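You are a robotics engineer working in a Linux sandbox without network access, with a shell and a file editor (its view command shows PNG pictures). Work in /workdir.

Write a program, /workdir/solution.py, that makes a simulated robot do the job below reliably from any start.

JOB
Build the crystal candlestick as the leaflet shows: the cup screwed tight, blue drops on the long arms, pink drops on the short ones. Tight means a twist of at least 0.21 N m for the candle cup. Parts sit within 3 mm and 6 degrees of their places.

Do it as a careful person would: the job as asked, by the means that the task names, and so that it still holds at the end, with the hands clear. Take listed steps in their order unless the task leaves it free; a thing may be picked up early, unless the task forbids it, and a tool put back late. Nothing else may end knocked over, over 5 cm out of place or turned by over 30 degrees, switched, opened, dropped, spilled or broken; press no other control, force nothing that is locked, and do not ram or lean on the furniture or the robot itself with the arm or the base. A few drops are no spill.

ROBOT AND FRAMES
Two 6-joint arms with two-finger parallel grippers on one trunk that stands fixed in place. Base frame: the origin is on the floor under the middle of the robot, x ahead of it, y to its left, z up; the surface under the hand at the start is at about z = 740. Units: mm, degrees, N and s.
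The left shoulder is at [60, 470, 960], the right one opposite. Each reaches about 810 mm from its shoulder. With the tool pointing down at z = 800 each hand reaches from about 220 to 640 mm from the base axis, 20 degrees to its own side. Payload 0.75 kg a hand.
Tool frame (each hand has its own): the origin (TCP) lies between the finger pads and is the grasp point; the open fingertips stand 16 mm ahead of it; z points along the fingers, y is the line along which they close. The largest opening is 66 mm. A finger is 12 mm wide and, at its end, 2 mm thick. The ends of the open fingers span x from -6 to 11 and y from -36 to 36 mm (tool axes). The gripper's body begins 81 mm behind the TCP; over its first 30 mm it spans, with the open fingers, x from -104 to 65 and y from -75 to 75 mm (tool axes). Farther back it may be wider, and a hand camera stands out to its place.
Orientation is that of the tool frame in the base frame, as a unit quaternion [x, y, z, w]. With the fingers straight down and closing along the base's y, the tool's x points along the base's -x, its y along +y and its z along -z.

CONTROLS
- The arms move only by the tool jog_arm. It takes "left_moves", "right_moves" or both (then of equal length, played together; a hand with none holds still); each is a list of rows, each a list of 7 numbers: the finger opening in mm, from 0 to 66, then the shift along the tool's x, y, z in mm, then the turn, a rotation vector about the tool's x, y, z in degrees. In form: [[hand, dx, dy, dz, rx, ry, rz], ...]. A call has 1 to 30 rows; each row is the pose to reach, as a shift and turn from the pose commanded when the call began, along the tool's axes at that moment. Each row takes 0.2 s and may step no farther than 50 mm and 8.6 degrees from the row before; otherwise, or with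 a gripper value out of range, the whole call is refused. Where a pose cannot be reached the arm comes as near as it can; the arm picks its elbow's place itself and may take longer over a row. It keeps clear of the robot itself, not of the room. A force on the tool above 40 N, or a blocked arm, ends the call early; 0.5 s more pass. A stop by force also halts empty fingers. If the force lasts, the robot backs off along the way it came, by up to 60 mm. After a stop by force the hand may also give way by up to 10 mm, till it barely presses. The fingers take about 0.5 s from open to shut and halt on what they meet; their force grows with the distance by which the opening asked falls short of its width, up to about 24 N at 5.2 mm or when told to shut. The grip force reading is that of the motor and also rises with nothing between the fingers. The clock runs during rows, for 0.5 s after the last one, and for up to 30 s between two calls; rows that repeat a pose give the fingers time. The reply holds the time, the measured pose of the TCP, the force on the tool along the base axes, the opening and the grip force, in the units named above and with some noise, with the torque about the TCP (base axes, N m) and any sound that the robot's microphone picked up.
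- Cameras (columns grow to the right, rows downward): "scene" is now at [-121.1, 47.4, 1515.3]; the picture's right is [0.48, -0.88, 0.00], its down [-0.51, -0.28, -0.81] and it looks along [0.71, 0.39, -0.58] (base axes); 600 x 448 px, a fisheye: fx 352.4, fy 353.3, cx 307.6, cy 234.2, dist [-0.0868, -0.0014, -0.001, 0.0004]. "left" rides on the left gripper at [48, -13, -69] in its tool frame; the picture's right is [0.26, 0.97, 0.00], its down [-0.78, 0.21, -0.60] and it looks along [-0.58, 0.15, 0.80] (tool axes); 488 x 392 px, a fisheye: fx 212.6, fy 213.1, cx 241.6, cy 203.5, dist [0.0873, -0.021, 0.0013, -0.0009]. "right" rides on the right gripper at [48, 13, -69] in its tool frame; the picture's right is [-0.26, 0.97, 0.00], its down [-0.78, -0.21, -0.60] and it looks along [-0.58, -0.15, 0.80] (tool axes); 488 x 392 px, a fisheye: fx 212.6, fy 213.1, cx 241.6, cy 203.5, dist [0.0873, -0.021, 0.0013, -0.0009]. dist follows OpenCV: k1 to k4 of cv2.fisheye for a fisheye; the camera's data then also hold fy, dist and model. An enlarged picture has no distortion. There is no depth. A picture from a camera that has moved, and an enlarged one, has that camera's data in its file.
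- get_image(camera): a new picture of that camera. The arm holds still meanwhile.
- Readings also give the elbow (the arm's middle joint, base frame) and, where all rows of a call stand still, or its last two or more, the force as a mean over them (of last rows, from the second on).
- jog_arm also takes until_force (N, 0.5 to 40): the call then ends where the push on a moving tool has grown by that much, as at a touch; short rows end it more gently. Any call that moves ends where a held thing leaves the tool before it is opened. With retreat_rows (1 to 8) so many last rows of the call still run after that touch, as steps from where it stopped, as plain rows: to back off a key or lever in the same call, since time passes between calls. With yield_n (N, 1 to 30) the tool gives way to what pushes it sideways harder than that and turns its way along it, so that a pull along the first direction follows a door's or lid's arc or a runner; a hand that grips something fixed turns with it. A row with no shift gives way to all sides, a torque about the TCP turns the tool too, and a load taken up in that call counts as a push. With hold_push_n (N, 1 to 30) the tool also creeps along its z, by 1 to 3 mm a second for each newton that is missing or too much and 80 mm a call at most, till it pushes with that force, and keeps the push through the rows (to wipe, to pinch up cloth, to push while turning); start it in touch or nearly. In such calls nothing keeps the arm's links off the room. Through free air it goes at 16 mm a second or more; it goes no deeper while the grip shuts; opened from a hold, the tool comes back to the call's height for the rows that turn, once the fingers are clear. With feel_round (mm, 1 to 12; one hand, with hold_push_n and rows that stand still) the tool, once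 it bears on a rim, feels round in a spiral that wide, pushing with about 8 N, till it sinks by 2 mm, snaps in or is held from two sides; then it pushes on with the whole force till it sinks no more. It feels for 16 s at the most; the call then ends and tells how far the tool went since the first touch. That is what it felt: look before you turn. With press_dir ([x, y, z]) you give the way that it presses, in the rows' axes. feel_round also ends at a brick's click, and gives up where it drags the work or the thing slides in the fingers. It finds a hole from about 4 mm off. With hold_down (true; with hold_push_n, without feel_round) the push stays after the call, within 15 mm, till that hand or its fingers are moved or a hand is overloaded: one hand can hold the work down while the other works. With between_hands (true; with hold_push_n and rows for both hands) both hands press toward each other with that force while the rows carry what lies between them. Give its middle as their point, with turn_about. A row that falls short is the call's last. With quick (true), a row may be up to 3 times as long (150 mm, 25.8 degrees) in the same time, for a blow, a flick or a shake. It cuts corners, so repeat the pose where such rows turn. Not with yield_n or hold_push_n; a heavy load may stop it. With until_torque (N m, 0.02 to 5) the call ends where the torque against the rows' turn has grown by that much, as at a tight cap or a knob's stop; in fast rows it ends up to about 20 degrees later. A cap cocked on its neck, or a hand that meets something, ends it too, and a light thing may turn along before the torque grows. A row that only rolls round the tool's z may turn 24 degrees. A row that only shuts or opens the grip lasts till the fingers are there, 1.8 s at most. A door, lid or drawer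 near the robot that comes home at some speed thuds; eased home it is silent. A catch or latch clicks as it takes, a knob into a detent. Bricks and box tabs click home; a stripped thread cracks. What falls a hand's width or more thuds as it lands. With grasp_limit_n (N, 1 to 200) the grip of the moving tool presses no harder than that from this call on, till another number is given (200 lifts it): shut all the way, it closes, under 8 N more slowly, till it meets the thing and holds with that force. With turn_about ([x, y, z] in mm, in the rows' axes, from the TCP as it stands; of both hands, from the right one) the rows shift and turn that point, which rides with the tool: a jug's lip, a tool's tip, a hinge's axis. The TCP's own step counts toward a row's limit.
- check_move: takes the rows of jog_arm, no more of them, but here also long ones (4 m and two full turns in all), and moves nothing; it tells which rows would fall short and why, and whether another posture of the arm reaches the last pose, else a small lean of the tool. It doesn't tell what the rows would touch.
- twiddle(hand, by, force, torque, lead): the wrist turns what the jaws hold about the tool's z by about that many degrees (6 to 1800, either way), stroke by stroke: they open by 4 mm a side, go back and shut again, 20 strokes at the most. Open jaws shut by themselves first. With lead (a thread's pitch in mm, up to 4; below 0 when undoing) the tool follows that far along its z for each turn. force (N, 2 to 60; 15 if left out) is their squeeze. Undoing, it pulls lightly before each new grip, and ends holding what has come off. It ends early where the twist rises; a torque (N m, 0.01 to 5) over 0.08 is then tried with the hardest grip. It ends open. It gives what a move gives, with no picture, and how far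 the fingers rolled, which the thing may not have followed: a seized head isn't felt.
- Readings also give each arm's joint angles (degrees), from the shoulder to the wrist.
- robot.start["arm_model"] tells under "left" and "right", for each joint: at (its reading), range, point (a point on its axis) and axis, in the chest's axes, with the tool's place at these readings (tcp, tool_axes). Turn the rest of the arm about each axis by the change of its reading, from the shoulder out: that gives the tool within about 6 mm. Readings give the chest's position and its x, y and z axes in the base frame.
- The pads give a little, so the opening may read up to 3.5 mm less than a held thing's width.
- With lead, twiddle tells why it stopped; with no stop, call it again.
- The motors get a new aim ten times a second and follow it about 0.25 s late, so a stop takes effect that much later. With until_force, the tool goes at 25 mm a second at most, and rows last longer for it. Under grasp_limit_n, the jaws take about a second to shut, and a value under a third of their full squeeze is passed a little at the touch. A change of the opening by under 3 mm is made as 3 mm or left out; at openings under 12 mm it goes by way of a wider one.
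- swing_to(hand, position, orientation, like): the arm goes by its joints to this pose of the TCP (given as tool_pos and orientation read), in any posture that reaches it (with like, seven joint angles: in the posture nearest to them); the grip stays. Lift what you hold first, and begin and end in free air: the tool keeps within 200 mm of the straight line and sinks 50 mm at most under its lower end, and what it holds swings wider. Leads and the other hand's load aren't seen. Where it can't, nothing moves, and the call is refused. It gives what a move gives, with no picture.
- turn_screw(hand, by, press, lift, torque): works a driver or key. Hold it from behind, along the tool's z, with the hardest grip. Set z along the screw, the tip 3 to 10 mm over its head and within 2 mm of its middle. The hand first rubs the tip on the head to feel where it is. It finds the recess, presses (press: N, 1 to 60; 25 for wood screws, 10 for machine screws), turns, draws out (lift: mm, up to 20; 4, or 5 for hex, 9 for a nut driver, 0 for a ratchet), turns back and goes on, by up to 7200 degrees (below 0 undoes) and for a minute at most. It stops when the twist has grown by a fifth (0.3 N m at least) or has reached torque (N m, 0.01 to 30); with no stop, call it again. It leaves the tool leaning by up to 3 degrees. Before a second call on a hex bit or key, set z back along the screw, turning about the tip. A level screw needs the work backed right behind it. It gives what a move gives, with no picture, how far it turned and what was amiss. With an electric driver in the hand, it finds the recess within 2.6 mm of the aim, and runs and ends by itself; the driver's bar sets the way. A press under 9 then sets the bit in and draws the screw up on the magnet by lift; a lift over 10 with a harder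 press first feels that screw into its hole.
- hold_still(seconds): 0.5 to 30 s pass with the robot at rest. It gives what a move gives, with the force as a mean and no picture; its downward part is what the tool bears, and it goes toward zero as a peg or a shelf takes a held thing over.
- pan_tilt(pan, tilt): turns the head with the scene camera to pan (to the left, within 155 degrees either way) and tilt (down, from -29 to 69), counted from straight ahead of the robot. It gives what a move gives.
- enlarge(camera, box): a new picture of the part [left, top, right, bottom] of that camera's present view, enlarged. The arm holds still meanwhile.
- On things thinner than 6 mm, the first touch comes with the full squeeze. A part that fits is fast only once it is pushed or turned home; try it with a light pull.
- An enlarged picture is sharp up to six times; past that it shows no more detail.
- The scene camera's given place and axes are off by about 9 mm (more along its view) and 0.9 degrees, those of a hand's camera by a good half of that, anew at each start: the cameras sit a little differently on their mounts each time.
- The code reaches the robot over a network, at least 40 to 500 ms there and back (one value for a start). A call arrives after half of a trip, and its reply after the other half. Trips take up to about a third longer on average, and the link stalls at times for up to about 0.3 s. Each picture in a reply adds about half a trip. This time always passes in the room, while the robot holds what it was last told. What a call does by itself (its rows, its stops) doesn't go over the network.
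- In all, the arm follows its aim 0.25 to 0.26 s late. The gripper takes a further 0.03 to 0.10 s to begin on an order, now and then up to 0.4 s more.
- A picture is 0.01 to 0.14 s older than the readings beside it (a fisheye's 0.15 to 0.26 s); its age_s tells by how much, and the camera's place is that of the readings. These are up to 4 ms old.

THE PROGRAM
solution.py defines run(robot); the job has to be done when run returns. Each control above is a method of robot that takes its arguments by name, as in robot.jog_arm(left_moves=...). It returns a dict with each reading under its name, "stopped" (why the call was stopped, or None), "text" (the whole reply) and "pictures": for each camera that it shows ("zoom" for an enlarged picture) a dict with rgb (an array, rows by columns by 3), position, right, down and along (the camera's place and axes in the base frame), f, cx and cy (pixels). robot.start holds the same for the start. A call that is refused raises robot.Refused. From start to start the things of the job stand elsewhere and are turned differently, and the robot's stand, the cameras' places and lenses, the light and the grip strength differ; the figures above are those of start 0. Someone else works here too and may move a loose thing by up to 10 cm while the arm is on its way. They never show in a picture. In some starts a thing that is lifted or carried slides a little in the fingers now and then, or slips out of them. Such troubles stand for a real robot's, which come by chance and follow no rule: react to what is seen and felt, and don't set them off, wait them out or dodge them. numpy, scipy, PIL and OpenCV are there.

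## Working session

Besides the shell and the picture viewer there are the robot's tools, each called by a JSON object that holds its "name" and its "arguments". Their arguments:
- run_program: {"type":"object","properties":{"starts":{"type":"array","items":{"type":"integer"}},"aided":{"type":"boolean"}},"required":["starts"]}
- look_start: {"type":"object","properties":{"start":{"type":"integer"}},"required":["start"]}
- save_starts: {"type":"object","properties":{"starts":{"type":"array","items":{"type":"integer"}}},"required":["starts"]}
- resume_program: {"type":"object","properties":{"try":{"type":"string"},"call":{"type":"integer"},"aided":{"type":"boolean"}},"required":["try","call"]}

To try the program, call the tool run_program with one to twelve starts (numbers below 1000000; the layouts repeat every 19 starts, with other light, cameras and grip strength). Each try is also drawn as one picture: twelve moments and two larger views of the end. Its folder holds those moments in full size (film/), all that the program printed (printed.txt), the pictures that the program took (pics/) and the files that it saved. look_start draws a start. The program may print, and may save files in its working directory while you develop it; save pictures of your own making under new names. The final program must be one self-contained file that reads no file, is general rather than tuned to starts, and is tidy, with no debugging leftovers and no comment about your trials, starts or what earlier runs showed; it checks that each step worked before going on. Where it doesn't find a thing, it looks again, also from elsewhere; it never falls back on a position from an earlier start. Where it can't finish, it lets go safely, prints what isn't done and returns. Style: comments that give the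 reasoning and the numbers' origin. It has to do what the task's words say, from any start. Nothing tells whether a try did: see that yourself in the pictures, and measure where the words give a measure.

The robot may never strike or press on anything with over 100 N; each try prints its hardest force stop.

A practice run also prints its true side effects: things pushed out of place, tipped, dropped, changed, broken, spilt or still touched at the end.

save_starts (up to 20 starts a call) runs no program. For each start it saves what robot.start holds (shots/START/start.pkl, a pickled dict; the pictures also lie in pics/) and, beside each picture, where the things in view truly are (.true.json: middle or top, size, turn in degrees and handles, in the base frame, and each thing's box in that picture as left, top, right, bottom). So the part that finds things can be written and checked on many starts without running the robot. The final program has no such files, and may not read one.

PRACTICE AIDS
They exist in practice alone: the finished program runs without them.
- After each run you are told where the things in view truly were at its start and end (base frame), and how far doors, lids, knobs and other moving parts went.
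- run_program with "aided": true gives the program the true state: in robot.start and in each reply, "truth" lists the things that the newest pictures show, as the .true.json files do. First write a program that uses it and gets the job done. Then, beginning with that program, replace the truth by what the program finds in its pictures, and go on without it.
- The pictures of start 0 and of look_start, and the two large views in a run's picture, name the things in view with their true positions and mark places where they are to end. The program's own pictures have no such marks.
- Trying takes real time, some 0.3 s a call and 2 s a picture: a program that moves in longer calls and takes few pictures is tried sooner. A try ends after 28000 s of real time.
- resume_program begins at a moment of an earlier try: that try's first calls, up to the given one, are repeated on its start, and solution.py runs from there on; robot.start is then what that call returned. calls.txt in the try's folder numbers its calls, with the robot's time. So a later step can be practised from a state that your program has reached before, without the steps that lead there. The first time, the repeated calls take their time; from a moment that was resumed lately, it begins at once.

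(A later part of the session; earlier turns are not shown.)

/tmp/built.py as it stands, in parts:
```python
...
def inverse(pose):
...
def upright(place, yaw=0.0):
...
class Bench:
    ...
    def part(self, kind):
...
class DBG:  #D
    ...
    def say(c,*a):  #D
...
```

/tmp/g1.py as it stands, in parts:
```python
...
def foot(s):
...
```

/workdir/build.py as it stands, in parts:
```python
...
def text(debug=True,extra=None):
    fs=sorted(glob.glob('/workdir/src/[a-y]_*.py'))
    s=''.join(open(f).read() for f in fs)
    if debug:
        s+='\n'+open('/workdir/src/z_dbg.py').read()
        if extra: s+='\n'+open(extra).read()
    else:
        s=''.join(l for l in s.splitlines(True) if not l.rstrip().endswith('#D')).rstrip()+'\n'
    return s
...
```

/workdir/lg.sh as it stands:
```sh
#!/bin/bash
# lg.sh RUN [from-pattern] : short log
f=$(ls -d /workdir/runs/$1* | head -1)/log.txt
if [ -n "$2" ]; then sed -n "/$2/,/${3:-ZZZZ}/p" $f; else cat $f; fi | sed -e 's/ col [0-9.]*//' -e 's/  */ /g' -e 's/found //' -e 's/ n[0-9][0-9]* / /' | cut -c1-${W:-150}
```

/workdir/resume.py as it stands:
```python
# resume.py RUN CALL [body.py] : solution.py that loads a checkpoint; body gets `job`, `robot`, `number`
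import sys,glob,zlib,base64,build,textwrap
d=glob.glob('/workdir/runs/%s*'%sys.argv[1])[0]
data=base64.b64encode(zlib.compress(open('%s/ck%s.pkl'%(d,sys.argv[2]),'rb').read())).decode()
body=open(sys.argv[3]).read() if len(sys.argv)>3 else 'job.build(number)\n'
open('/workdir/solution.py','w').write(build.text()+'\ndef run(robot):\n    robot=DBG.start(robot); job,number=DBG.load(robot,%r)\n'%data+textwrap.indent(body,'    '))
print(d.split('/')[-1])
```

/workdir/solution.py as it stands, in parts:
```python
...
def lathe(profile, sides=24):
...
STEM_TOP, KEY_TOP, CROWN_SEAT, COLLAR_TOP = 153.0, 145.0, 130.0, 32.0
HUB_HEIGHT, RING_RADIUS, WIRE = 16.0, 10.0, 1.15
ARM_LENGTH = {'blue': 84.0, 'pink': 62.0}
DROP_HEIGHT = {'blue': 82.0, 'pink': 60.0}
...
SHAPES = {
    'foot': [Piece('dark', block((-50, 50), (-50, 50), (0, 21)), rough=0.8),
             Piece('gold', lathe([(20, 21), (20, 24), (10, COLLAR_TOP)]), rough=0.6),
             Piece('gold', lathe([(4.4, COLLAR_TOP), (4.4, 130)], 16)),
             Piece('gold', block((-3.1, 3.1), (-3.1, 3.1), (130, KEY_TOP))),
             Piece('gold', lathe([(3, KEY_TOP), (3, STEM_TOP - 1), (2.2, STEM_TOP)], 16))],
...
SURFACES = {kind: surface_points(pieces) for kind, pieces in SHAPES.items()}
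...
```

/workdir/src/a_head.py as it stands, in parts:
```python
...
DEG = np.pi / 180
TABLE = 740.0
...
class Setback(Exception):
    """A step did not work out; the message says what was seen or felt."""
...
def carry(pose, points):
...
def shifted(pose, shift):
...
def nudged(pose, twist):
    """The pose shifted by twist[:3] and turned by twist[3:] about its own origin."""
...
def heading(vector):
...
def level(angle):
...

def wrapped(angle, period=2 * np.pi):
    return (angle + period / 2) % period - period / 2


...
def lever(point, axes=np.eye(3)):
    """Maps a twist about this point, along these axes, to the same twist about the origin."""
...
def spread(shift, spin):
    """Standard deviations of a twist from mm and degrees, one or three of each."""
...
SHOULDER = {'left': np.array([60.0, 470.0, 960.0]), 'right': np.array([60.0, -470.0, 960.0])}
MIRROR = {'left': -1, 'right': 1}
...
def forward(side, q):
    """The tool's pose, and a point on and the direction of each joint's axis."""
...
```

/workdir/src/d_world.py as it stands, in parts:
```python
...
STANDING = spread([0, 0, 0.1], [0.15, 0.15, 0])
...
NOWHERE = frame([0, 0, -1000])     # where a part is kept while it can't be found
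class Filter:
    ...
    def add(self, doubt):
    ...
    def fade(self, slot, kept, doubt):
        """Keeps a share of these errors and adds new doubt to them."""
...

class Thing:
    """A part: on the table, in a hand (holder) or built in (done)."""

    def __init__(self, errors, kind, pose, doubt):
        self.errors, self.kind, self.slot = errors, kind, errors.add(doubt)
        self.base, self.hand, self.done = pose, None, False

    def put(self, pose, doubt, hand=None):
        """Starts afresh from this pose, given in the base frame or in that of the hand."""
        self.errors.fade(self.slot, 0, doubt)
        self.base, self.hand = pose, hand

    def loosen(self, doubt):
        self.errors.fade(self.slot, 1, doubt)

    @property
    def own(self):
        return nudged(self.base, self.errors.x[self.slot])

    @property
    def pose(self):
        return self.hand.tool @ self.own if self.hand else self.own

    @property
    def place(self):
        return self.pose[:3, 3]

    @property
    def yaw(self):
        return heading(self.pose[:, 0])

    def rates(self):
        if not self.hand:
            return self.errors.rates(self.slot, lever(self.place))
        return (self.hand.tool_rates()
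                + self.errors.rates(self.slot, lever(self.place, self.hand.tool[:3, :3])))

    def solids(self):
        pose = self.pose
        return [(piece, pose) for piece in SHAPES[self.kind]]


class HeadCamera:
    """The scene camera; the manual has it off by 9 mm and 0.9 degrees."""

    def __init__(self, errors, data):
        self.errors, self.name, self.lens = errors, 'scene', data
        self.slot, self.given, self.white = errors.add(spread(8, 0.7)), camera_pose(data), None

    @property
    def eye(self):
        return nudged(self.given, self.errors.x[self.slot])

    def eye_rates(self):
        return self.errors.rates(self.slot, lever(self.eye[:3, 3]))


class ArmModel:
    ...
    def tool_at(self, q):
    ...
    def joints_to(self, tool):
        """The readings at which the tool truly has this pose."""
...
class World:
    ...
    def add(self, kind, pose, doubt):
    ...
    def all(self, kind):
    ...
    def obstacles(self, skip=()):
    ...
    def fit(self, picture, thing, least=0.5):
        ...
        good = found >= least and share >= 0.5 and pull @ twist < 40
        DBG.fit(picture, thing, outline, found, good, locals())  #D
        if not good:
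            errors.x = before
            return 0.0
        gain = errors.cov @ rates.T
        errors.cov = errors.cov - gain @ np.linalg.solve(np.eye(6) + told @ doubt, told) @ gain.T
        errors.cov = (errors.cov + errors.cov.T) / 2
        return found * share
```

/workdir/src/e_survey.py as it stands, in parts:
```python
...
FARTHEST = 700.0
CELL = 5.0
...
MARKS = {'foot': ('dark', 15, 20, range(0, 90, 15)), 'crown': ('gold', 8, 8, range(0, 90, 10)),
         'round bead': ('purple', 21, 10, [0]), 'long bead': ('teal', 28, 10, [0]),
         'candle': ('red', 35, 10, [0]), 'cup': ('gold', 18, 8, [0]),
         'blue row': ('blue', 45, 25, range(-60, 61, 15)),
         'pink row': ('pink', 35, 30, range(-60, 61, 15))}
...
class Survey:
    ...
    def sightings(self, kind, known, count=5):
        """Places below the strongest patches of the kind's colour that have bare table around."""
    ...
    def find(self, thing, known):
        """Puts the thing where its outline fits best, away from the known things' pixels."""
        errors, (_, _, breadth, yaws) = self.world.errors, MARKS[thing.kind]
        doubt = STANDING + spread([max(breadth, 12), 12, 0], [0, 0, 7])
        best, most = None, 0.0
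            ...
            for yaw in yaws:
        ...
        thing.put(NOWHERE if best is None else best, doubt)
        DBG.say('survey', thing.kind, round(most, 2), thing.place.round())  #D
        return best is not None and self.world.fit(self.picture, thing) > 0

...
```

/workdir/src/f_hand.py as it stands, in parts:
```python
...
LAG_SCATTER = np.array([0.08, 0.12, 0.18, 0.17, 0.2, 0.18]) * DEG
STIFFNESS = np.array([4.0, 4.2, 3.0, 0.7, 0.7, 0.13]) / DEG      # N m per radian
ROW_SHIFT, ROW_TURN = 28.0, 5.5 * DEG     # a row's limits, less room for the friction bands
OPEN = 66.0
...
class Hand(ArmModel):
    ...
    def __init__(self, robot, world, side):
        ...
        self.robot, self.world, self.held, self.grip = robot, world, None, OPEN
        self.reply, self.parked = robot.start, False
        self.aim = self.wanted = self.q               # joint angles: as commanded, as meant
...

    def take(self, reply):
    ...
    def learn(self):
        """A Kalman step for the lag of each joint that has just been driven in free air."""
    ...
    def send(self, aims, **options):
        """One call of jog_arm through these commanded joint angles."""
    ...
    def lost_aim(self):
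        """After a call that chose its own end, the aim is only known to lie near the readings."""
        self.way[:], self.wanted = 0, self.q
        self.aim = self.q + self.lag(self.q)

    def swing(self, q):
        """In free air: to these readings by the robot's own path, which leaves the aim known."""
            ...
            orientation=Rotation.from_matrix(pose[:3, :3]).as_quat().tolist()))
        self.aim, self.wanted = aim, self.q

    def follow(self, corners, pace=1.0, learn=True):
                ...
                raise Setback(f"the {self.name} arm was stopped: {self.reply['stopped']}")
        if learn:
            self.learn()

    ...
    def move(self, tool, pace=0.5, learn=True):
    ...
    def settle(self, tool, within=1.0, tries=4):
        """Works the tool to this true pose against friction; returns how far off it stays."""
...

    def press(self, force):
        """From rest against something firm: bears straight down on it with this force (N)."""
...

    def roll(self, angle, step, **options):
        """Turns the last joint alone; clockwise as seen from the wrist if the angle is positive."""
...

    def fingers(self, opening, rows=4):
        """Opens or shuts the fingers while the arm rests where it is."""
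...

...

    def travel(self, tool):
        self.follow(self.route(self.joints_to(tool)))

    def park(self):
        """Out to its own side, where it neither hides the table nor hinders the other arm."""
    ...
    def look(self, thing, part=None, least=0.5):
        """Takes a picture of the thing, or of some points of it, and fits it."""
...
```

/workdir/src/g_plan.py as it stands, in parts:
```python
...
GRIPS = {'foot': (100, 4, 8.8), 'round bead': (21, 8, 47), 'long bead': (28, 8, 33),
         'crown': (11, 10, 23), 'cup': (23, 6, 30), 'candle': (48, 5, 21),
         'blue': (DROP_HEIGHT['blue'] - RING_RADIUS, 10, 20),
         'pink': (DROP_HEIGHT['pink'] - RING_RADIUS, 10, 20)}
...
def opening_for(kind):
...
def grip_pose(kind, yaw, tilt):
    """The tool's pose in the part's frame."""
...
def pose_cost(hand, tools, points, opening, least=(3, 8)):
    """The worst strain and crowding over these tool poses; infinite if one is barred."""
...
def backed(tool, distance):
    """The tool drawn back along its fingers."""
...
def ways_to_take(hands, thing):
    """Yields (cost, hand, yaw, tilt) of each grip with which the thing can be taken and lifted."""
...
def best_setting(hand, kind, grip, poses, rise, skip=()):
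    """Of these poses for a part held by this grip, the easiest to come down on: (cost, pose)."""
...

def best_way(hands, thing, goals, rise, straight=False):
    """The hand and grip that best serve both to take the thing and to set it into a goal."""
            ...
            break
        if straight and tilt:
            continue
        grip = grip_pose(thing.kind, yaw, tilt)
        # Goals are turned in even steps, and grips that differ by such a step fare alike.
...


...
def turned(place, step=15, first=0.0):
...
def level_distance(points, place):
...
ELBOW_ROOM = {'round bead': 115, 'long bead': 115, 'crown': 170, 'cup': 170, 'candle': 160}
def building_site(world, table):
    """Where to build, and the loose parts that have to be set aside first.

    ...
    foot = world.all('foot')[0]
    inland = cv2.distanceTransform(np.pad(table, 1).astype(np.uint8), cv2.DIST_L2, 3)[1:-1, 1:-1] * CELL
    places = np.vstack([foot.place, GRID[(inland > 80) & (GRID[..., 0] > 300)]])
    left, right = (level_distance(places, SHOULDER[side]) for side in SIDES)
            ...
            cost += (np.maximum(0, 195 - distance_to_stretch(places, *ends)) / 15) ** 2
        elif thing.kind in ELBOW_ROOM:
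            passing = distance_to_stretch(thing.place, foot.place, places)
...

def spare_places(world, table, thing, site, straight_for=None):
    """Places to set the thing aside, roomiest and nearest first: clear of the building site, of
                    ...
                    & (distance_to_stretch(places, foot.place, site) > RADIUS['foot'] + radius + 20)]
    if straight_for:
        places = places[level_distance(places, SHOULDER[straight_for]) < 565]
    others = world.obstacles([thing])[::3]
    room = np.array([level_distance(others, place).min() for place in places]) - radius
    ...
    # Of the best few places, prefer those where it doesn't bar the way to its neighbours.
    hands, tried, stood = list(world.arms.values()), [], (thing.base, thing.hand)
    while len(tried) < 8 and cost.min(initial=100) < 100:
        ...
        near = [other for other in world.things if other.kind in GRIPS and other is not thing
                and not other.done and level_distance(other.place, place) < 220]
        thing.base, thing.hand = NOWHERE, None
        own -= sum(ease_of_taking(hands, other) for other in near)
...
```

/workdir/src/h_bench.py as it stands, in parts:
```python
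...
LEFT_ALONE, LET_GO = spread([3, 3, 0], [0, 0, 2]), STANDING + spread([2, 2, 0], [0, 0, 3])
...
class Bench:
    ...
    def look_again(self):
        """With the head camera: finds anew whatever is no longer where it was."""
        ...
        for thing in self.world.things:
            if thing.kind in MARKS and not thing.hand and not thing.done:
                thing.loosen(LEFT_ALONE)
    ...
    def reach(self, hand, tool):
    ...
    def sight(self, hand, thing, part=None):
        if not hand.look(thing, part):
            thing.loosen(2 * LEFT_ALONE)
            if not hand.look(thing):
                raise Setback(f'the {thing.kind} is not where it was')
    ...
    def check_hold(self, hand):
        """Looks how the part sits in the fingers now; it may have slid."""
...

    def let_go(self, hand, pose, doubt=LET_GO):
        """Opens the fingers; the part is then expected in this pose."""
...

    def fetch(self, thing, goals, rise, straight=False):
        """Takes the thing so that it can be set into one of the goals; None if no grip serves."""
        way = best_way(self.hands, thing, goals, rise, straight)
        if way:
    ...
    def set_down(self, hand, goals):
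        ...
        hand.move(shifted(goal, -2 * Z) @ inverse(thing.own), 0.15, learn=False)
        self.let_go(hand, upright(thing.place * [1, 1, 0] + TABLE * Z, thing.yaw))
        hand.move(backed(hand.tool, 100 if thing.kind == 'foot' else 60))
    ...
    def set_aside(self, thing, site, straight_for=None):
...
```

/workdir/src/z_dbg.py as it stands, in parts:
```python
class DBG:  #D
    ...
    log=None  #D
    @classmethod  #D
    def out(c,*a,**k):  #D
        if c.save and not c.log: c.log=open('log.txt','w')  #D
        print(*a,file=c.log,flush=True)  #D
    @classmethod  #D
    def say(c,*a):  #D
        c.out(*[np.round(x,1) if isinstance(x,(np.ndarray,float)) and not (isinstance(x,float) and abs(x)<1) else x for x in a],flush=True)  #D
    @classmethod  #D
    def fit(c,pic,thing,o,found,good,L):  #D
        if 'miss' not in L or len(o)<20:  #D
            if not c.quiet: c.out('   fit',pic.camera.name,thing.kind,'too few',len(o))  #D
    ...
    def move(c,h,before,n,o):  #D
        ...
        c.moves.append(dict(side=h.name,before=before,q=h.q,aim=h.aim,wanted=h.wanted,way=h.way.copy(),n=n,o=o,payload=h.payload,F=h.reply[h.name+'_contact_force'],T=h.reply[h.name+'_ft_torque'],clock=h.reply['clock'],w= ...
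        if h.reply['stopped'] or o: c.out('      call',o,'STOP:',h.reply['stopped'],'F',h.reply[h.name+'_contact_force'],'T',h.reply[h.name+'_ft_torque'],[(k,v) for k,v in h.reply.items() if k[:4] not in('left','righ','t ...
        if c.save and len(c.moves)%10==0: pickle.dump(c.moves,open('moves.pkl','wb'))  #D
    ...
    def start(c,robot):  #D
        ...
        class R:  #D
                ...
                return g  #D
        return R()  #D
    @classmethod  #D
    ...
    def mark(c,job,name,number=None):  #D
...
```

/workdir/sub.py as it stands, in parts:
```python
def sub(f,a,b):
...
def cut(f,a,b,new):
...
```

```bash
cd /workdir && W=200 ./lg.sh 018 | sed -e "s/[,']//g" -e 's/\.0\b//g'
```

```text
 fit#1 left crown 0.84 mah 0.6 [ 0.2 1. 1. -0.2 -0.1 -0. ] err [ 1.2 0.9 -0. ] yaw -0 tilt 0/0
 settled 2 [ 0. 0.3 1.4 0. -0.2 0.3]
shut [0.05 -0.96 -0.83 0.05 0.15 0.41] [0.18 0.04 -0.04] [1.1 -2 -0.4] 20.5 28.5 [ 0.4 0.2 44.4] [(foot [342 65 817] -92 0) ( cup [342 65 901] 35 0)]
0N [-0.02 -0.97 -0.78 0.05 0.11 0.25] [0.15 0.06 -0.01] [2.3 -1.8 -0.1] 20 28.5 [ 0.4 0.2 44.4] [(foot [342 65 817] -92 0) ( cup [342 65 901] 35 0)]
roll [0.04 -1.01 -0.73 -0.03 0.1 -1.09] [-0.05 -0.03 0.15] [-0.1 -0.1 0] 19.7 28.5 [ 0.7 0.2 44.3] [(foot [342 66 817] -95 0) ( cup [342 66 901] 29 0)]
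roll [0.22 -0.98 -0.76 -0.21 0.17 -1.35] [0.11 0.04 0.12] [0.7 -0.2 0.3] 19.8 28.5 [ 1.5 0.6 44.4] [(foot [342 66 817] -106 0) ( cup [342 66 901] 18 0)]
roll [0.23 -1.01 -0.71 -0.2 0.06 -1.53] [0.21 0.11 0.27] [2.5 -4.2 -0.3] 19.8 28.5 [ 1.5 0.8 44.4] [(foot [342 66 817] -117 0) ( cup [342 66 901] 6 0)]
roll [0.22 -0.97 -0.76 -0.04 -0.15 -1.2] [0.19 0.26 0.21] [1.5 -1.5 0.1] 20 28.5 [ 1.3 1.7 44.5] [(foot [342 68 817] -127 0) ( cup [342 68 901] -5 0)]
roll [0.2 -1.03 -0.6 -0.01 -0.35 -1.12] [-0.11 -0.09 0.2] [-5.1 7.4 0.2] 19.6 28.5 [ 1.3 1.7 44.8] [(foot [342 68 817] -139 0) ( cup [342 68 901] -18 0)]
== call 283 t 516 MARK stroke None
 fit#2 left crown 0.87 mah 0.2 [-0.4 0.2 0.3 -0. -0.6 0.6] err [ 2.1 0.4 -0. ] yaw 0 tilt 0/0
 settled 3 [-0.3 -0.2 -0. 0.1 -0.2 -0.4]
shut [0.04 -1.04 -0.62 0.01 -0.04 0.39] [0.2 0.2 -0.01] [2.1 -2.7 0.6] 19.8 30 [-0.1 0.2 45.9] [(foot [342 68 817] -139 0) ( cup [342 68 901] -18 0)]
3N [0.07 0.33 -0.12 0.05 0.24 0.24] [-0.16 -0.25 -0.05] [-2.4 4.9 5.9] 20 30 [-0.1 0.3 45.9] [(foot [342 68 817] -139 0) ( cup [342 68 901] -18 0)]
roll [0.11 0.17 -0.07 0.06 0.21 -1.12] [-0.12 -0.35 0.13] [-4 4.1 4.2] 19.9 28.5 [ 0.2 0.5 44.8] [(foot [342 68 817] -139 0) ( cup [342 68 901] -18 0)]
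roll [0.25 0.07 -0.01 -0.15 0.12 -2.23] [0.02 -0.1 0.35] [-1.7 1.3 6.9] 20 28.9 [ 0.6 0.9 44.3] [(foot [342 68 817] -140 0) ( cup [342 68 901] -23 0)]
roll [0.05 0.07 -0.13 -0.22 0.27 -2.52] [0.28 0.11 0.33] [3.1 -5.1 8.8] 20.1 30 [-1.1 -0.2 43.7] [(foot [341 68 817] -142 0) ( cup [341 68 901] -26 0)]
roll [-0.43 0.1 -0.24 -0.16 0.33 -0.35] [-0.25 0 0.06] [-3.7 3.3 3.6] 20.1 29.6 [-4.5 -2.3 43.4] [(foot [340 69 817] -144 0) ( cup [340 69 901] -29 0)]
roll [-0.69 0.08 -0.23 -0.4 0.31 -1.07] [0.22 0.05 0.13] [0.8 -5.2 8.2] 19.9 28.1 [-7. -4. 43.3] [(foot [340 69 817] -144 0) ( cup [340 69 901] -29 0)]
== call 305 t 548 MARK stroke None
 fit#3 left crown 0.86 mah 0.8 [ 0.4 0.7 0.8 -0.2 -0.8 0.7] err [ 1.2 0.6 -0. ] yaw -0 tilt 0/0
 settled 2 [ 0.3 0.1 -0.1 0.1 -0. 0.1]
shut [0.09 -0.93 -0.75 -0.02 0.26 0.09] [-0.06 -0.3 0.01] [-1.7 2.8 -0.7] 19.8 30.4 [ 0.1 -0.1 46.3] [(foot [340 69 817] -144 0) ( cup [340 69 901] -29 0)]
6N [0.01 0.47 0.37 0 0.21 0.25] [-0.24 -0.07 -0.08] [-0.2 -0.8 10.9] 19.7 30.4 [ 0.2 -0.4 45.2] [(foot [340 69 817] -144 0) ( cup [340 69 901] -29 0)]
roll [0.06 0.38 0 0.09 0.38 -0.72] [-0.18 -0.13 0.04] [1.2 -0.7 8.2] 20.2 30 [ 0.1 1. 42.6] [(foot [340 69 817] -144 0) ( cup [340 69 901] -29 0)]
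roll [0.24 0.31 -0.13 0.1 0.33 -1.28] [0.05 -0.14 0.18] [-1.2 0.7 8.2] 19.9 28.5 [ 0.8 2.6 41.3] [(foot [340 69 817] -144 0) ( cup [340 69 901] -29 0)]
roll [0.16 0.16 0.02 -0.22 0.19 -2.85] [-0.24 -0.06 0.46] [-4.8 5.6 5.6] 19.8 29.2 [-0.5 1.5 40.7] [(foot [338 69 817] -147 0) ( cup [338 69 901] -33 0)]
roll [-0.25 -0.07 0.36 -0.25 -0.05 -1.28] [-0.3 -0.36 0.23] [-4.3 2.3 4.6] 20.1 30 [-3.1 -1.1 40.5] [(foot [336 70 817] -149 0) ( cup [336 70 901] -35 0)]
roll [-0.63 -0.07 0.33 -0.32 -0.05 -0.46] [-0.13 -0.12 0.05] [-2.5 0.7 6] 20.1 28.9 [-6. -2.9 40.4] [(foot [336 70 817] -149 0) ( cup [336 70 901] -36 0)]
== call 326 t 578 MARK stroke None
 fit#4 left crown 0.86 mah 0.4 [-0.7 0.6 0.1 0.1 -0.5 0.5] err [2.2 0.8 0. ] yaw 0 tilt 0/0
 settled 1 [ 0. -0.3 0.2 0.1 -0.2 -0.1]
shut [-0.01 -0.94 -0.72 0.08 0.06 0.17] [0.1 0.05 -0.07] [-0.4 0.2 0.8] 20.2 30.4 [-0.2 0.4 45.9] [(foot [336 70 817] -149 0) ( cup [336 70 901] -35 0)]
9N [0.03 0.63 0.55 0.04 0.18 -0.12] [-0.19 -0.12 0.05] [-0.2 -0.2 12.7] 19.6 30.4 [-0.1 0.8 42.7] [(foot [336 70 817] -149 0) ( cup [336 70 901] -35 0)]
roll [0.15 0.3 0.32 0.01 0.28 -0.98] [0.01 0.01 0.15] [3.6 -4.8 10.4] 20 30 [ 0.1 2.3 38.8] [(foot [336 70 817] -149 0) ( cup [336 70 901] -35 0)]
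roll [0.41 -0.07 -0.02 0.11 0.37 0.31] [-0.18 -0.17 -0.07] [0.7 -0.2 4.2] 20.4 26.1 [ 1. 5.1 34. ] [(foot [337 71 817] -148 0) ( cup [337 71 901] -34 0)]
== call 340 t 598 MARK stroke None
```

```bash
cd /workdir
cat > dev/x_cap.py <<'E'
hand=next(h for h in job.hands if h.held); thing=hand.held; foot=job.part('foot')
def tr():
    robot.get_image(camera='scene'); d={DBG.KIND[u['name']]:u for u in DBG.truth if u['name'] in DBG.KIND}; a,b=d[thing.kind],d['foot']
    return np.array(a['centre'])-b['centre']+[0,0,76.5-a['size'][2]/2],a['tilt'],b['tilt'],b['centre']
yaw=thing.yaw
def tool(h,s): return upright(foot.place+h*Z+s*X,yaw)@inverse(thing.own)
for s in (5,3.7,2.7,1.7):
    hand.move(tool(159,s),.2,learn=False); hand.settle(tool(159,s),.6,3); DBG.say('off',s,tr())
    hand.move(tool(152,s),.1,learn=False); DBG.say('  152',thing.place-foot.place,tr())
    hand.move(tool(147,s),.1,learn=False); DBG.say('  147',thing.place-foot.place,hand.reply[hand.name+'_contact_force'],tr())
    if tr()[0][2]<151.5: break
E
python3 resume.py 015 172 dev/x_cap.py
```

```text
015_start8
```

{"name": "resume_program", "arguments": {"try": "015_start8", "call": 172, "aided": true}}

```text
start 8: the program ran to its end; ended at 370 s after 36 calls; force stops 0; side effects: lustre cup is still touched; picture: runs/019_start8/film.png
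truly, at the start (base frame, mm): candlestick foot middle [399.0, 54.0, 817.0], turned 1.0 degrees; round stem bead middle [397.0, 224.0, 761.0], turned -103.0 degrees; long stem bead middle [527.0, 25.0, 768.0], turned -26.0 degrees; hook crown middle [562.0, 246.0, 748.0], turned 82.0 degrees; candle middle [611.0, 93.0, 775.0], turned 73.0 degrees; long prism drop middle [503.0, -92.0, 789.0], turned -2.0 degrees; long prism drop middle [549.0, -93.0, 789.0], turned -2.0 degrees; long prism drop middle [595.0, -95.0, 789.0], turned -2.0 degrees; long prism drop middle [641.0, -97.0, 789.0], turned -2.0 degrees; short prism drop middle [309.0, -233.0, 778.0], turned -17.0 degrees; short prism drop middle [353.0, -246.0, 778.0], turned -17.0 degrees; short prism drop middle [397.0, -260.0, 778.0], turned -17.0 degrees; short prism drop middle [441.0, -273.0, 778.0], turned -17.0 degrees; candle cup middle [324.0, -145.0, 755.0], turned 102.0 degrees; drop holder middle [375.0, -253.0, 753.0], turned -107.0 degrees; drop holder middle [572.0, -94.0, 753.0], turned -92.0 degrees
truly, at the end (base frame, mm): candlestick foot middle [344.0, 60.0, 817.0], turned -15.0 degrees; round stem bead middle [345.0, 60.0, 794.0], turned -180.0 degrees; long stem bead middle [345.0, 61.0, 843.0], turned -46.0 degrees; hook crown middle [344.0, 62.0, 879.0], turned 75.0 degrees; candle middle [611.0, 93.0, 775.0], turned 73.0 degrees; long prism drop middle [503.0, -92.0, 789.0], turned -2.0 degrees; long prism drop middle [549.0, -93.0, 789.0], turned -2.0 degrees; long prism drop middle [595.0, -95.0, 789.0], turned -2.0 degrees; long prism drop middle [641.0, -97.0, 789.0], turned -2.0 degrees; short prism drop middle [309.0, -233.0, 778.0], turned -17.0 degrees; short prism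 drop middle [353.0, -246.0, 778.0], turned -17.0 degrees; candle cup middle [346.0, 63.0, 907.0], turned 172.0 degrees; drop holder middle [572.0, -94.0, 753.0], turned -92.0 degrees; drop holder middle [375.0, -253.0, 753.0], turned -107.0 degrees
```

```bash
cd /workdir && python3 resume.py 013 143 dev/x_cap.py
```

```text
013_start8
```

{"name": "resume_program", "arguments": {"try": "013_start8", "call": 143, "aided": true}}

```text
start 8: the program ran to its end; ended at 299 s after 26 calls; force stops 0; side effects: lustre crown is still touched; picture: runs/020_start8/film.png
truly, at the start (base frame, mm): candlestick foot middle [399.0, 54.0, 817.0], turned 1.0 degrees; round stem bead middle [397.0, 224.0, 761.0], turned -103.0 degrees; long stem bead middle [527.0, 25.0, 768.0], turned -26.0 degrees; hook crown middle [562.0, 246.0, 748.0], turned 82.0 degrees; candle middle [611.0, 93.0, 775.0], turned 73.0 degrees; long prism drop middle [503.0, -92.0, 789.0], turned -2.0 degrees; long prism drop middle [549.0, -93.0, 789.0], turned -2.0 degrees; long prism drop middle [595.0, -95.0, 789.0], turned -2.0 degrees; long prism drop middle [641.0, -97.0, 789.0], turned -2.0 degrees; short prism drop middle [309.0, -233.0, 778.0], turned -17.0 degrees; short prism drop middle [353.0, -246.0, 778.0], turned -17.0 degrees; short prism drop middle [397.0, -260.0, 778.0], turned -17.0 degrees; short prism drop middle [441.0, -273.0, 778.0], turned -17.0 degrees; candle cup middle [324.0, -145.0, 755.0], turned 102.0 degrees; drop holder middle [375.0, -253.0, 753.0], turned -107.0 degrees; drop holder middle [572.0, -94.0, 753.0], turned -92.0 degrees
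truly, at the end (base frame, mm): candlestick foot middle [344.0, 59.0, 817.0], turned -15.0 degrees; round stem bead middle [344.0, 59.0, 793.0], turned -180.0 degrees; long stem bead middle [344.0, 59.0, 842.0], turned -46.0 degrees; hook crown middle [345.0, 59.0, 894.0], turned 75.0 degrees; candle middle [611.0, 93.0, 775.0], turned 73.0 degrees; long prism drop middle [503.0, -92.0, 789.0], turned -2.0 degrees; short prism drop middle [309.0, -233.0, 778.0], turned -17.0 degrees; short prism drop middle [353.0, -246.0, 778.0], turned -17.0 degrees; short prism drop middle [397.0, -260.0, 778.0], turned -17.0 degrees; short prism drop middle [441.0, -273.0, 778.0], turned -17.0 degrees; candle cup middle [324.0, -145.0, 755.0], turned 102.0 degrees; drop holder middle [572.0, -94.0, 753.0], turned -92.0 degrees; drop holder middle [375.0, -253.0, 753.0], turned -107.0 degrees
```

```bash
cd /workdir && for r in 019 020; do W=200 ./lg.sh $r | sed -e "s/[,']//g" -e 's/\.0\b//g' -e 's/array//' | grep -v settled; done
```

```text
off 5 (([ 6. 3. 158.]) 1 0 [344 59 817])
 152 [ 5.8 0.8 154.3] (([ 6. 2. 153.]) 4 0 [344 59 817])
 147 [ 6.7 1.9 154. ] [4.2 6.6 10.2] (([ 6. 3. 152.]) 6 0 [344 59 817])
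off 3.7 (([ 4. 1. 157.]) 7 0 [344 59 817])
 152 [ 4.3 0.5 154.5] (([ 4. 2. 152.]) 6 0 [344 59 817])
 147 [ 5.1 2.2 154. ] [1.8 3.5 8.8] (([ 5. 4. 152.]) 7 0 [344 59 817])
off 2.7 (([ 3. 1. 158.]) 7 0 [344 59 817])
 152 [ 3.6 -1.2 154.3] (([ 3. 0. 153.]) 7 0 [344 59 817])
 147 [ 4.5 0.8 154.1] [-0.5 -0.7 6.2] (([ 4. 2. 152.]) 7 0 [344 59 817])
off 1.7 (([ 2. 2. 158.]) 7 0 [344 59 817])
 152 [ 1.1 0.2 152.4] (([ 1. 2. 151.]) 7 0 [344 59 817])
 147 [ 1.8 2.2 152.8] [2.2 3.8 10.2] (([ 2. 3. 151.]) 7 1 [344 60 817])
off 5 (([ 5.  1.  158.5]) 0 0 [344 59 817])
 152 [ 5.7 0.1 153.3] (([ 6.  0.  152.5]) 1 0 [344 59 817])
 147 [ 6.2 -0.5 152.8] [4.1 -4.5 14.2] (([ 6.  0.  152.5]) 3 0 [344 59 817])
off 3.7 (([ 4.  -2.  161.5]) 4 0 [344 59 817])
 152 [ 3.4 -0.5 153.1] (([ 4.  0.  152.5]) 4 0 [344 59 817])
 147 [ 3.9 -1.1 153. ] [3 -4.3 14.8] (([ 4.  -1.  152.5]) 4 0 [344 59 817])
off 2.7 (([ 3.  1.  158.5]) 4 0 [344 59 817])
 152 [ 3. 0.5 152.7] (([ 3.  1.  152.5]) 4 0 [344 59 817])
 147 [ 0.7 -0.4 146.2] [-0.5 1 2.6] (([ 1.  0.  145.5]) 4 0 [344 59 817])
```

```bash
cd /workdir && python3 - <<'E'
from sub import *
cut('d_world.py','class Thing:','class HeadCamera','''class Thing:
    """A part. Its parent is the hand that holds it, the part that it is built onto, or None."""

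    def __init__(self, errors, kind, pose, doubt):
        self.errors, self.kind, self.slot = errors, kind, errors.add(doubt)
        self.base, self.parent = pose, None

    def put(self, pose, doubt, parent=None):
        """Starts afresh from this pose, given in the parent's frame if there is one."""
        self.errors.fade(self.slot, 0, doubt)
        self.base, self.parent = pose, parent

    def loosen(self, doubt):
        self.errors.fade(self.slot, 1, doubt)

    @property
    def built_in(self):
        return isinstance(self.parent, Thing)

    @property
    def root(self):
        return self.parent.root if self.built_in else self

    @property
    def hand(self):
        return self.root.parent

    @property
    def own(self):
        return nudged(self.base, self.errors.x[self.slot])

    @property
    def pose(self):
        return self.parent.pose @ self.own if self.parent else self.own

    @property
    def place(self):
        return self.pose[:3, 3]

    @property
    def yaw(self):
        return heading(self.pose[:, 0])

    def rates(self):
        if not self.parent:
            return self.errors.rates(self.slot, lever(self.place))
        return (self.parent.rates()
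                + self.errors.rates(self.slot, lever(self.place, self.parent.pose[:3, :3])))

    def solids(self):
        pose = self.pose
        return [(piece, pose) for piece in SHAPES[self.kind]]


''')
s=open('src/d_world.py').read().replace('tool_rates','rates').replace('''    @property
    def eye(self):
        return self.tool @''','''    pose = tool     # the frame of what it holds

    @property
    def eye(self):
        return self.tool @''').replace("hand, hand.rates","hand, hand.rates"); open('src/d_world.py','w').write(s)
sub('d_world.py',"        return found * share\n",'''        return found * share

    def best_fit(self, picture, thing, poses, doubt, least=0.5):
        """Tries the thing (or what it is built onto) in each pose: (merit, best pose found)."""
        errors, root, best = self.errors, thing.root, (0.0, None)
        saved = errors.x.copy(), errors.cov.copy(), root.base
        for pose in poses:
            root.put(pose, doubt)
            merit = self.fit(picture, thing, least)
            if merit > best[0]:
                best = merit, root.pose
            errors.x, errors.cov, root.base = saved[0].copy(), saved[1].copy(), saved[2]
        return best
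''')
cut('e_survey.py',"        errors, (_, _, breadth, yaws)","        DBG.say('survey'",'''        _, _, breadth, yaws = MARKS[thing.kind]
        doubt = STANDING + spread([max(breadth, 12), 12, 0], [0, 0, 7])
        best, most = None, 0.0
        for place in self.sightings(thing.kind, known):
            merit, pose = self.world.best_fit(self.picture, thing,
                                              [upright(place, yaw * DEG) for yaw in yaws], doubt)
            if merit > most and pose[0, 3] < FARTHEST:
                best, most = on_table(pose), merit
            if most > 0.8:
                break
        thing.put(NOWHERE if best is None else best, doubt)
''')
sub('a_head.py',"def wrapped(",'''def on_table(pose):
    """The pose set straight and onto the table."""
    return upright([pose[0, 3], pose[1, 3], TABLE], heading(pose[:, 0]))


def wrapped(''')
sub('g_plan.py',"and not other.done and","and not other.built_in and")
s=open('src/g_plan.py').read().replace("(thing.base, thing.hand)","(thing.base, thing.parent)").replace("thing.base, thing.hand =","thing.base, thing.parent ="); open('src/g_plan.py','w').write(s)
sub('g_plan.py',"        elif thing.kind in ELBOW_ROOM:","        elif thing.kind in ELBOW_ROOM and not thing.built_in:")
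sub('h_bench.py',"not thing.hand and not thing.done:","not thing.parent:")
sub('h_bench.py',"self.let_go(hand, upright(thing.place * [1, 1, 0] + TABLE * Z, thing.yaw))","self.let_go(hand, on_table(thing.pose), LET_GO)")
cut('h_bench.py',"    def let_go","    def fetch",'''    def let_go(self, hand, pose, doubt, parent=None):
        """Opens the fingers; the part is then expected in this pose."""
        thing, hand.held, hand.payload = hand.held, None, 0.0
        hand.fingers(opening_for(thing.kind))
        thing.put(pose, doubt, parent)

''')
sub('h_bench.py',"            thing.loosen(2 * LEFT_ALONE)\n","            thing.root.loosen(2 * LEFT_ALONE)\n")
sub('h_bench.py',"def fetch(self, thing, goals, rise, straight=False):","def fetch(self, thing, goals, rise):")
sub('h_bench.py',"best_way(self.hands, thing, goals, rise, straight)","best_way(self.hands, thing, goals, rise)")
sub('g_plan.py',"def best_way(hands, thing, goals, rise, straight=False):","def best_way(hands, thing, goals, rise):")
sub('g_plan.py',"        if straight and tilt:\n            continue\n","")
s=open('src/h_bench.py').read().replace(", straight_for=None","").replace(", straight_for",""); open('src/h_bench.py','w').write(s)
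cut('g_plan.py',"def spare_places","    inland = cv2.distanceTransform(np.pad(table, 1).astype(np.uint8), cv2.DIST_L2, 3)[1:-1, 1:-1] * CELL\n    radius",'''def spare_places(world, table, thing, site):
    """Places to set the thing aside, the best first: clear of the building site, of the foot's way
    there and of all else."""
''')
sub('g_plan.py',"    if straight_for:\n        places = places[level_distance(places, SHOULDER[straight_for]) < 565]\n","")
sub('f_hand.py',"        self.way[:], self.wanted = 0, self.q\n        self.aim = self.q + self.lag(self.q)\n","        self.way[:], self.wanted, self.aim, self.adrift = 0, self.q, self.q, True\n")
sub('f_hand.py',"        self.aim, self.wanted = aim, self.q\n","        self.aim, self.wanted, self.adrift = aim, self.q, False\n")
sub('f_hand.py',"self.reply, self.parked = robot.start, False","self.reply, self.parked, self.adrift = robot.start, False, True")
sub('f_hand.py',"        if learn:\n            self.learn()","        if learn and not self.adrift:\n            self.learn()")
sub('f_hand.py',"    def travel(self, tool):\n","    def travel(self, tool):\n        if self.adrift:\n            self.swing(self.q)\n")
sub('f_hand.py',"    def fingers(self",'''    def twist(self):
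        """The torque (N m) with which the wrist turns clockwise, beyond its own friction.

        The reading scatters by 0.035 N m, so it is averaged with what the joint's lag tells.
        """
        lag = MIRROR[self.name] * (self.aim - self.q)[5] * STIFFNESS[5]
        read = -np.dot(self.reply[self.name + '_ft_torque'], self.tool[:3, 2])
        DBG.say('      twist lag %.3f read %.2f' % (lag, read), self.reply[self.name + '_contact_force'], self.opening, self.reply[self.name + '_gripper_force'])  #D
        return (2 * lag + read) / 3 - ROLL_FRICTION

    def fingers(self''')
sub('f_hand.py',"0.7, 0.7, 0.13]) / DEG      # N m per radian\n","0.7, 0.7, 0.15]) / DEG      # N m per radian\nROLL_FRICTION = 0.05                                              # N m\n")
sub('z_dbg.py',"if h.reply['stopped'] or o: c.out(","if h.reply['stopped']: c.out(")
E
cat > src/i_job.py <<'E'
# ---------------------------------------------------------------- the leaflet's steps

# Heights over the table of a part's underside: where it first meets the candlestick, and where
# it comes to sit. The cup stops on its thread's first turn, 4 mm over the crown's hub.
CUP_SEAT = CROWN_SEAT + HUB_HEIGHT
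MEETS = {'round bead': STEM_TOP, 'long bead': STEM_TOP, 'crown': STEM_TOP, 'cup': STEM_TOP,
         'candle': CUP_SEAT + 31}
SEAT = {'round bead': COLLAR_TOP, 'long bead': COLLAR_TOP + 42, 'crown': CROWN_SEAT,
        'cup': CUP_SEAT + 4, 'candle': CUP_SEAT + 14}
STEM_END = lathe([(8, 110), (8, STEM_TOP)], 4)
PITCH = 1.0
TIGHT = 0.26        # N m: the 0.21 asked for, and the doubt of the wrist's measure on top


def on_hook(colour, hook, beyond=-8.0, height=-4.5, flip=0.0):
    """A drop's pose in the crown's frame, its ring's centre that far beyond the arm's end and that
    high. Left out, they give the middle of the notch, where the ring rests on the arm."""
    outward = hook * 45 * DEG
    return upright((ARM_LENGTH[colour] + beyond) * level(outward)
                   + (height + RING_RADIUS - DROP_HEIGHT[colour]) * Z, outward + flip)


class Job(Bench):

    def place_foot(self):
        foot = self.part('foot')
        site, in_way = building_site(self.world, self.table)
        for thing in in_way:
            self.set_aside(thing, site)
        if level_distance(site, foot.place) > 5:
            goals = turned(site)
            hand = self.fetch(foot, goals, 15)
            if not hand:
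                raise Setback('the foot is out of reach')
            self.set_down(hand, goals)

    def sight_candlestick(self, hand):
        """Finds it by the crown once that is on. Screwing may have turned it by a good deal."""
        foot, crown = self.part('foot'), self.part('crown')
        foot.loosen(LEFT_ALONE)
        if not crown.built_in:
            return self.sight(hand, foot)
        if not hand.look(crown, least=0.7):
            picture, doubt = hand.picture(carry(crown.pose, SURFACES['crown']), 15), LET_GO + LEFT_ALONE
            _, pose = self.world.best_fit(picture, crown, [
                upright(foot.place, foot.yaw + angle * DEG) for angle in range(-40, 41, 10)], doubt, 0.65)
            if pose is None:
                raise Setback('the candlestick is not where it was')
            foot.put(on_table(pose), LET_GO)
            self.world.fit(picture, crown)

    def mount(self, kind):
        """Puts a bead, the crown, the cup or the candle onto the candlestick from above."""
        thing, foot = self.part(kind), self.part('foot')
        top, seat = MEETS[kind], SEAT[kind]
        # The stem's end would reach the gripper's body before the round bead is quite down.
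        lowest = seat + 16 * (kind == 'round bead')
        goals = turned(foot.place + lowest * Z, 90 if kind == 'crown' else 15, foot.yaw)
        hand = self.fetch(thing, goals, top + 30 - lowest)
        if not hand:
            self.set_aside(thing, foot.place)
            raise Setback(f'the {kind} had to be moved nearer first')
        DBG.step('bring', thing.kind)  #D
        _, goal = best_setting(hand, kind, inverse(thing.own), goals, top + 30 - lowest)
        yaw = heading(goal[:, 0]) - foot.yaw

        def tool(height, shift=0.0):
            return upright(foot.place + height * Z + shift, foot.yaw + yaw) @ inverse(thing.own)

        for attempt in range(5):
            # After two misses the aim itself is in doubt, so it is then tried round about.
            self.aim_at_stem(hand, tool, top, 1.6 * (attempt > 1) * level(attempt * 120 * DEG))
            if self.lower(hand, top, lowest):
                break
            hand.move(shifted(hand.tool, (top + 15 + TABLE - thing.place[2]) * Z), 0.3, learn=False)
        else:
            raise Setback(f'the {kind} does not go into its place')
        self.let_go(hand, upright(seat * Z, thing.yaw - foot.yaw),
                    spread(0.3, [0.3, 0.3, 1.5]), foot)
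        hand.move(shifted(hand.tool, (top + 35 - lowest) * Z))
        self.sight_candlestick(hand)
        if not hand.look(thing):
            raise Setback(f'the {kind} is not seen in its place')

    def aim_at_stem(self, hand, tool, top, shift):
        """Looks at the stem past the part, from two heights, and ends 6 mm over it."""
        thing, foot, crown = hand.held, self.part('foot'), self.part('crown')
        aside = -level(heading(tool(top)[:, 0]))
        self.reach(hand, tool(top + 30, 30 * aside))
        self.check_hold(hand)
        self.sight_candlestick(hand)
        hand.move(tool(top + 12, 20 * aside))
        hand.look(*((crown,) if crown.built_in else (foot, STEM_END)))
        hand.look(thing)
        hand.move(tool(top + 6, shift), 0.3)
        hand.look(crown if crown.built_in else foot)
        hand.settle(tool(top + 6, shift), 0.7)
        DBG.mark(self, 'over ' + thing.kind)  #D

    def lower(self, hand, top, lowest):
        """Straight down in stages; False if the part stays up."""
        thing, foot = hand.held, self.part('foot')
        start = shifted(hand.tool_at(hand.wanted), (TABLE - thing.place[2]) * Z)
        for height in sorted({max(lowest, top - 7), max(lowest, top - 20), lowest}, reverse=True):
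            hand.move(shifted(start, height * Z), 0.12 if height > top - 25 else 0.3, learn=False)
            last = height == lowest and thing.kind != 'round bead'
            if last or thing.place[2] > TABLE + height + 3:
                hand.press(3, 4)
            DBG.say('   down to', height, 'is at', thing.place - foot.place, hand.reply[hand.name + '_contact_force'], DBG.rel(self, thing))  #D
            if thing.place[2] > TABLE + height + (1.8 if thing.kind == 'cup' else 4):
                return False
        return True

    def grip_cup(self, roll):
        """Grips the cup from straight above, with the wrist wound to this angle."""
        cup = self.part('cup')

        def tool(hand, rise, roll):
            q = hand.joints_to(upright(cup.place + rise * Z) @ grip_pose('cup', 0, 0))
            return hand.tool_at(np.r_[q[:5], MIRROR[hand.name] * roll])

        hand = min(self.hands, key=lambda hand: level_distance(cup.place, SHOULDER[hand.name]))
        if np.linalg.norm(hand.tool[:3, 3] - cup.place) > 45:
            hand.grip = opening_for('cup')
            self.reach(hand, tool(hand, 55, 0))
            self.sight_candlestick(hand)
            hand.move(tool(hand, 0, 0))
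        hand.roll(roll - MIRROR[hand.name] * hand.wanted[5], 22 * DEG)
        self.sight_candlestick(hand)
        hand.move(tool(hand, 0, roll), 0.3)
        hand.settle(tool(hand, 0, roll), 0.8)
        hand.fingers(0)
        if not -5 < hand.opening - GRIPS['cup'][2] < 3:
            raise Setback(f'the fingers shut to {hand.opening:.0f} mm on the cup')
        return hand

    def leave_cup(self, hand):
        hand.fingers(opening_for('cup'))
        hand.move(backed(hand.tool, 55), learn=False)

    def screw_cup(self):
        """Runs the cup down in long strokes, then tightens it in small steps.

        By its own weight the foot holds only some 0.13 N m, so the hand bears down on it as it
        turns: with 3 to 6 N, since from about 9 N the fingers slide down the cup.
        """
        cup, foot = self.part('cup'), self.part('foot')
        for _ in range(9):
            hand = self.grip_cup(-150 * DEG)
            hand.press(2)
            seated = hand.roll(300 * DEG, 6 * DEG, until_torque=0.1)['stopped']
            DBG.say('   stroke', hand.q[5] / DEG, DBG.rel(self, cup))  #D
            cup.base = upright(max(CUP_SEAT, cup.base[2, 3] - PITCH * 300 / 360) * Z)
            if seated:
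                break
            hand.fingers(opening_for('cup'))
        self.leave_cup(hand)
        cup.base = upright(CUP_SEAT * Z)
        DBG.mark(self, 'seated')  #D
        for attempt in range(6):
            hand = self.grip_cup(-60 * DEG)
            hand.press(3.5 + 0.6 * attempt)
            most = 0.0
            for _ in range(12):
                hand.roll(3 * DEG, 1.5 * DEG)
                twist = hand.twist()
                most = max(most, twist)
                if most >= TIGHT or twist < most - 0.08:
                    break
            DBG.say('   tightened', most, DBG.rel(self, cup))  #D
            self.leave_cup(hand)
            if most >= TIGHT:
                return print(f'The cup is tightened with {most:.2f} N m.')
        raise Setback('the cup does not get tight')

    def turn_candlestick(self, angle):
        """By the cup and clockwise, which can only tighten it."""
        DBG.step('turn by', angle / DEG)  #D
        foot, hand = self.part('foot'), self.grip_cup(-angle / 2)
        hand.roll(angle + 2 * DEG, 3 * DEG)
        foot.put(upright(foot.place, foot.yaw - angle), LET_GO + spread(0, [0, 0, 4]))
        self.leave_cup(hand)
        self.sight_candlestick(hand)

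    def way_to_hang(self, drop, hooks):
        """The best (cost, hand, grip, hook, flip) to bring this drop to one of the hooks."""
        crown, points, best = self.part('crown'), self.world.obstacles([drop]), (np.inf,)
        for cost, hand, yaw, tilt in ways_to_take(self.hands, drop):
            grip = grip_pose(drop.kind, yaw, tilt)
            for hook, flip in itertools.product(hooks, (0, np.pi)):
                tools = [crown.pose @ on_hook(drop.kind, hook, beyond, height, flip) @ grip
                         for beyond, height in ((-8, -4), (20, 15))]
                total = cost + pose_cost(hand, tools + [backed(tools[0], 45)], points, opening_for(drop.kind))
                if total < best[0]:
                    best = total, hand, grip, hook, flip
        return best

    def hang(self, colour):
        """Hangs the nearest drop of this colour, first turning a free hook toward it if need be."""
        foot, crown = self.part('foot'), self.part('crown')
        drops = self.world.all(colour)
        taken = [round(heading(drop.own[:3, 3]) / (45 * DEG)) % 8 for drop in drops if drop.built_in]
        hooks = [hook for hook in range(colour == 'pink', 8, 2) if hook not in taken]
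        drop = min((drop for drop in drops if not drop.built_in), key=lambda drop: drop.place[0])
        if self.way_to_hang(drop, hooks)[0] > 3:
            stood, costs = foot.base, {}
            for angle in np.arange(0, 200, 15) * DEG:
                foot.base = nudged(stood, np.r_[0, 0, 0, -angle * Z])
                costs[angle] = self.way_to_hang(drop, hooks)[0] + angle / 2 + (angle > 0)
            foot.base = stood
            if min(costs, key=costs.get):
                self.turn_candlestick(min(costs, key=costs.get))
        cost, *way = self.way_to_hang(drop, hooks)
        if np.isinf(cost):
            raise Setback(f'no hook is within reach for the {colour} drop')
        hand, grip, hook, flip = way
        DBG.mark(self, 'drop cost %.1f hook %d' % (cost, hook))  #D
        self.take(hand, drop, grip)
        hand.move(shifted(hand.tool, 32 * drop.pose[:3, 2]), 0.25)

        def tool(beyond, height):
            return crown.pose @ on_hook(colour, hook, beyond, height, flip) @ inverse(drop.own)

        self.reach(hand, tool(25, 20))
        self.check_hold(hand)
        self.sight_candlestick(hand)
        # The ring clears the arm's end post, 8 mm high, with its centre 4 mm up.
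        hand.move(tool(10, 4), 0.3)
        hand.look(crown, carry(on_hook(colour, hook), lathe([(25, DROP_HEIGHT[colour])], 4)))
        hand.settle(tool(10, 4), 1.0)
        DBG.say('   before', DBG.rel(self, drop))  #D
        hand.move(tool(-8, 4), 0.12)
        hand.settle(tool(-8, 4), 1.0, 2)
        DBG.say('   threaded', DBG.rel(self, drop))  #D
        hand.move(tool(-8, -4), 0.1, learn=False)
        DBG.say('   lowered', DBG.rel(self, drop))  #D
        self.let_go(hand, on_hook(colour, hook, flip=flip), spread(1.5, 3), crown)
        hand.move(backed(hand.tool, 45), 0.3)
        DBG.say('   released', DBG.rel(self, drop))  #D
        if not hand.look(drop):
            raise Setback(f'the {colour} drop is not seen on its hook')

    def steps(self):
        yield 'find the parts', self.find_all
        yield 'stand the foot within reach', self.place_foot
        for kind in ('round bead', 'long bead', 'crown', 'cup'):
            yield f'put on the {kind}', lambda: self.mount(kind)
        yield 'screw the cup tight', self.screw_cup
        for colour, number in itertools.product(DROP_HEIGHT, range(1, 5)):
            yield f'hang {colour} drop {number}', lambda: self.hang(colour)
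        yield 'put in the candle', lambda: self.mount('candle')
        yield 'look it over', self.overview

    def build(self, first=0):
        for number, (name, step) in enumerate(self.steps()):
            if number < first:
                continue
            DBG.mark(self, name, number)  #D
            for attempt in range(3):
                try:
                    step()
                    break
                except Setback as why:
                    print(f'{name}: {why}')
                    DBG.step('SETBACK', why)  #D
                    if attempt == 2 or 'seen' in str(why) or any(hand.held for hand in self.hands):
                        return
                    self.look_again()


def run(robot):
    robot = DBG.start(robot)  #D
    Job(robot).build()
E
python3 - <<'E'
import sys; sys.path.insert(0,'/workdir')
from sub import *
cut('f_hand.py',"    def press(self","    def roll(self",'''    def press(self, force, rows=3):
        """From rest against something firm: bears straight down on it with this force (N)."""
        tool, points, axes = forward(self.name, self.q)
        torques = -force * np.cross(axes, tool[:3, 3] - points)[:, 2] / 1000
        self.way, self.wanted = np.clip(torques * 4, -1, 1), self.q
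        last = self.q + self.lag(self.q) + torques / STIFFNESS
        return self.send([*np.linspace(self.aim, last, rows + 1)[1:], last])

''')
sub('z_dbg.py',"    @classmethod  #D\n    def true(",'''    @classmethod  #D
    def rel(c,job,t):  #D
        if not c.truth: return ''  #D
        c.raw.get_image(camera='scene'); m=[u for u in c.truth if c.KIND.get(u['name'])==t.kind]; f=[u for u in c.truth if c.KIND.get(u['name'])=='foot']  #D
        if not m or not f: return 'TRUE unseen'  #D
        u=min(m,key=lambda u:np.linalg.norm(u['centre']-carry(t.pose,[0,0,u['size'][2]/2]))); f=f[0]; d=np.array(u['centre'])-f['centre']; z=u['centre'][2]-740  #D
        if t.kind in DROP_HEIGHT: return 'TRUE r-L %.1f off %.1f ringz %.1f yaw %.0f tilt %s/%s'%(np.hypot(*d[:2])-ARM_LENGTH[t.kind],wrapped(heading(d)-f['yaw']*DEG,45*DEG)*np.hypot(*d[:2]),z+u['size'][2]/2-140,wrapped(u['yaw']-f['yaw'],45),u['tilt'],f['tilt'])  #D
        return 'TRUE %s z %.1f yaw %.0f tilt %s/%s foot %s %.0f'%(d[:2],z-u['size'][2]/2,wrapped(u['yaw']-f['yaw'],360),u['tilt'],f['tilt'],f['centre'][:2],f['yaw'])  #D
    @classmethod  #D
    def true(''')
sub('z_dbg.py',"        return R()  #D","        c.raw=R(); return c.raw  #D")
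E
cd /workdir && python3 build.py && python3 -c "
exec(open('/workdir/solution.py').read())"
```

```text
(no output)
```

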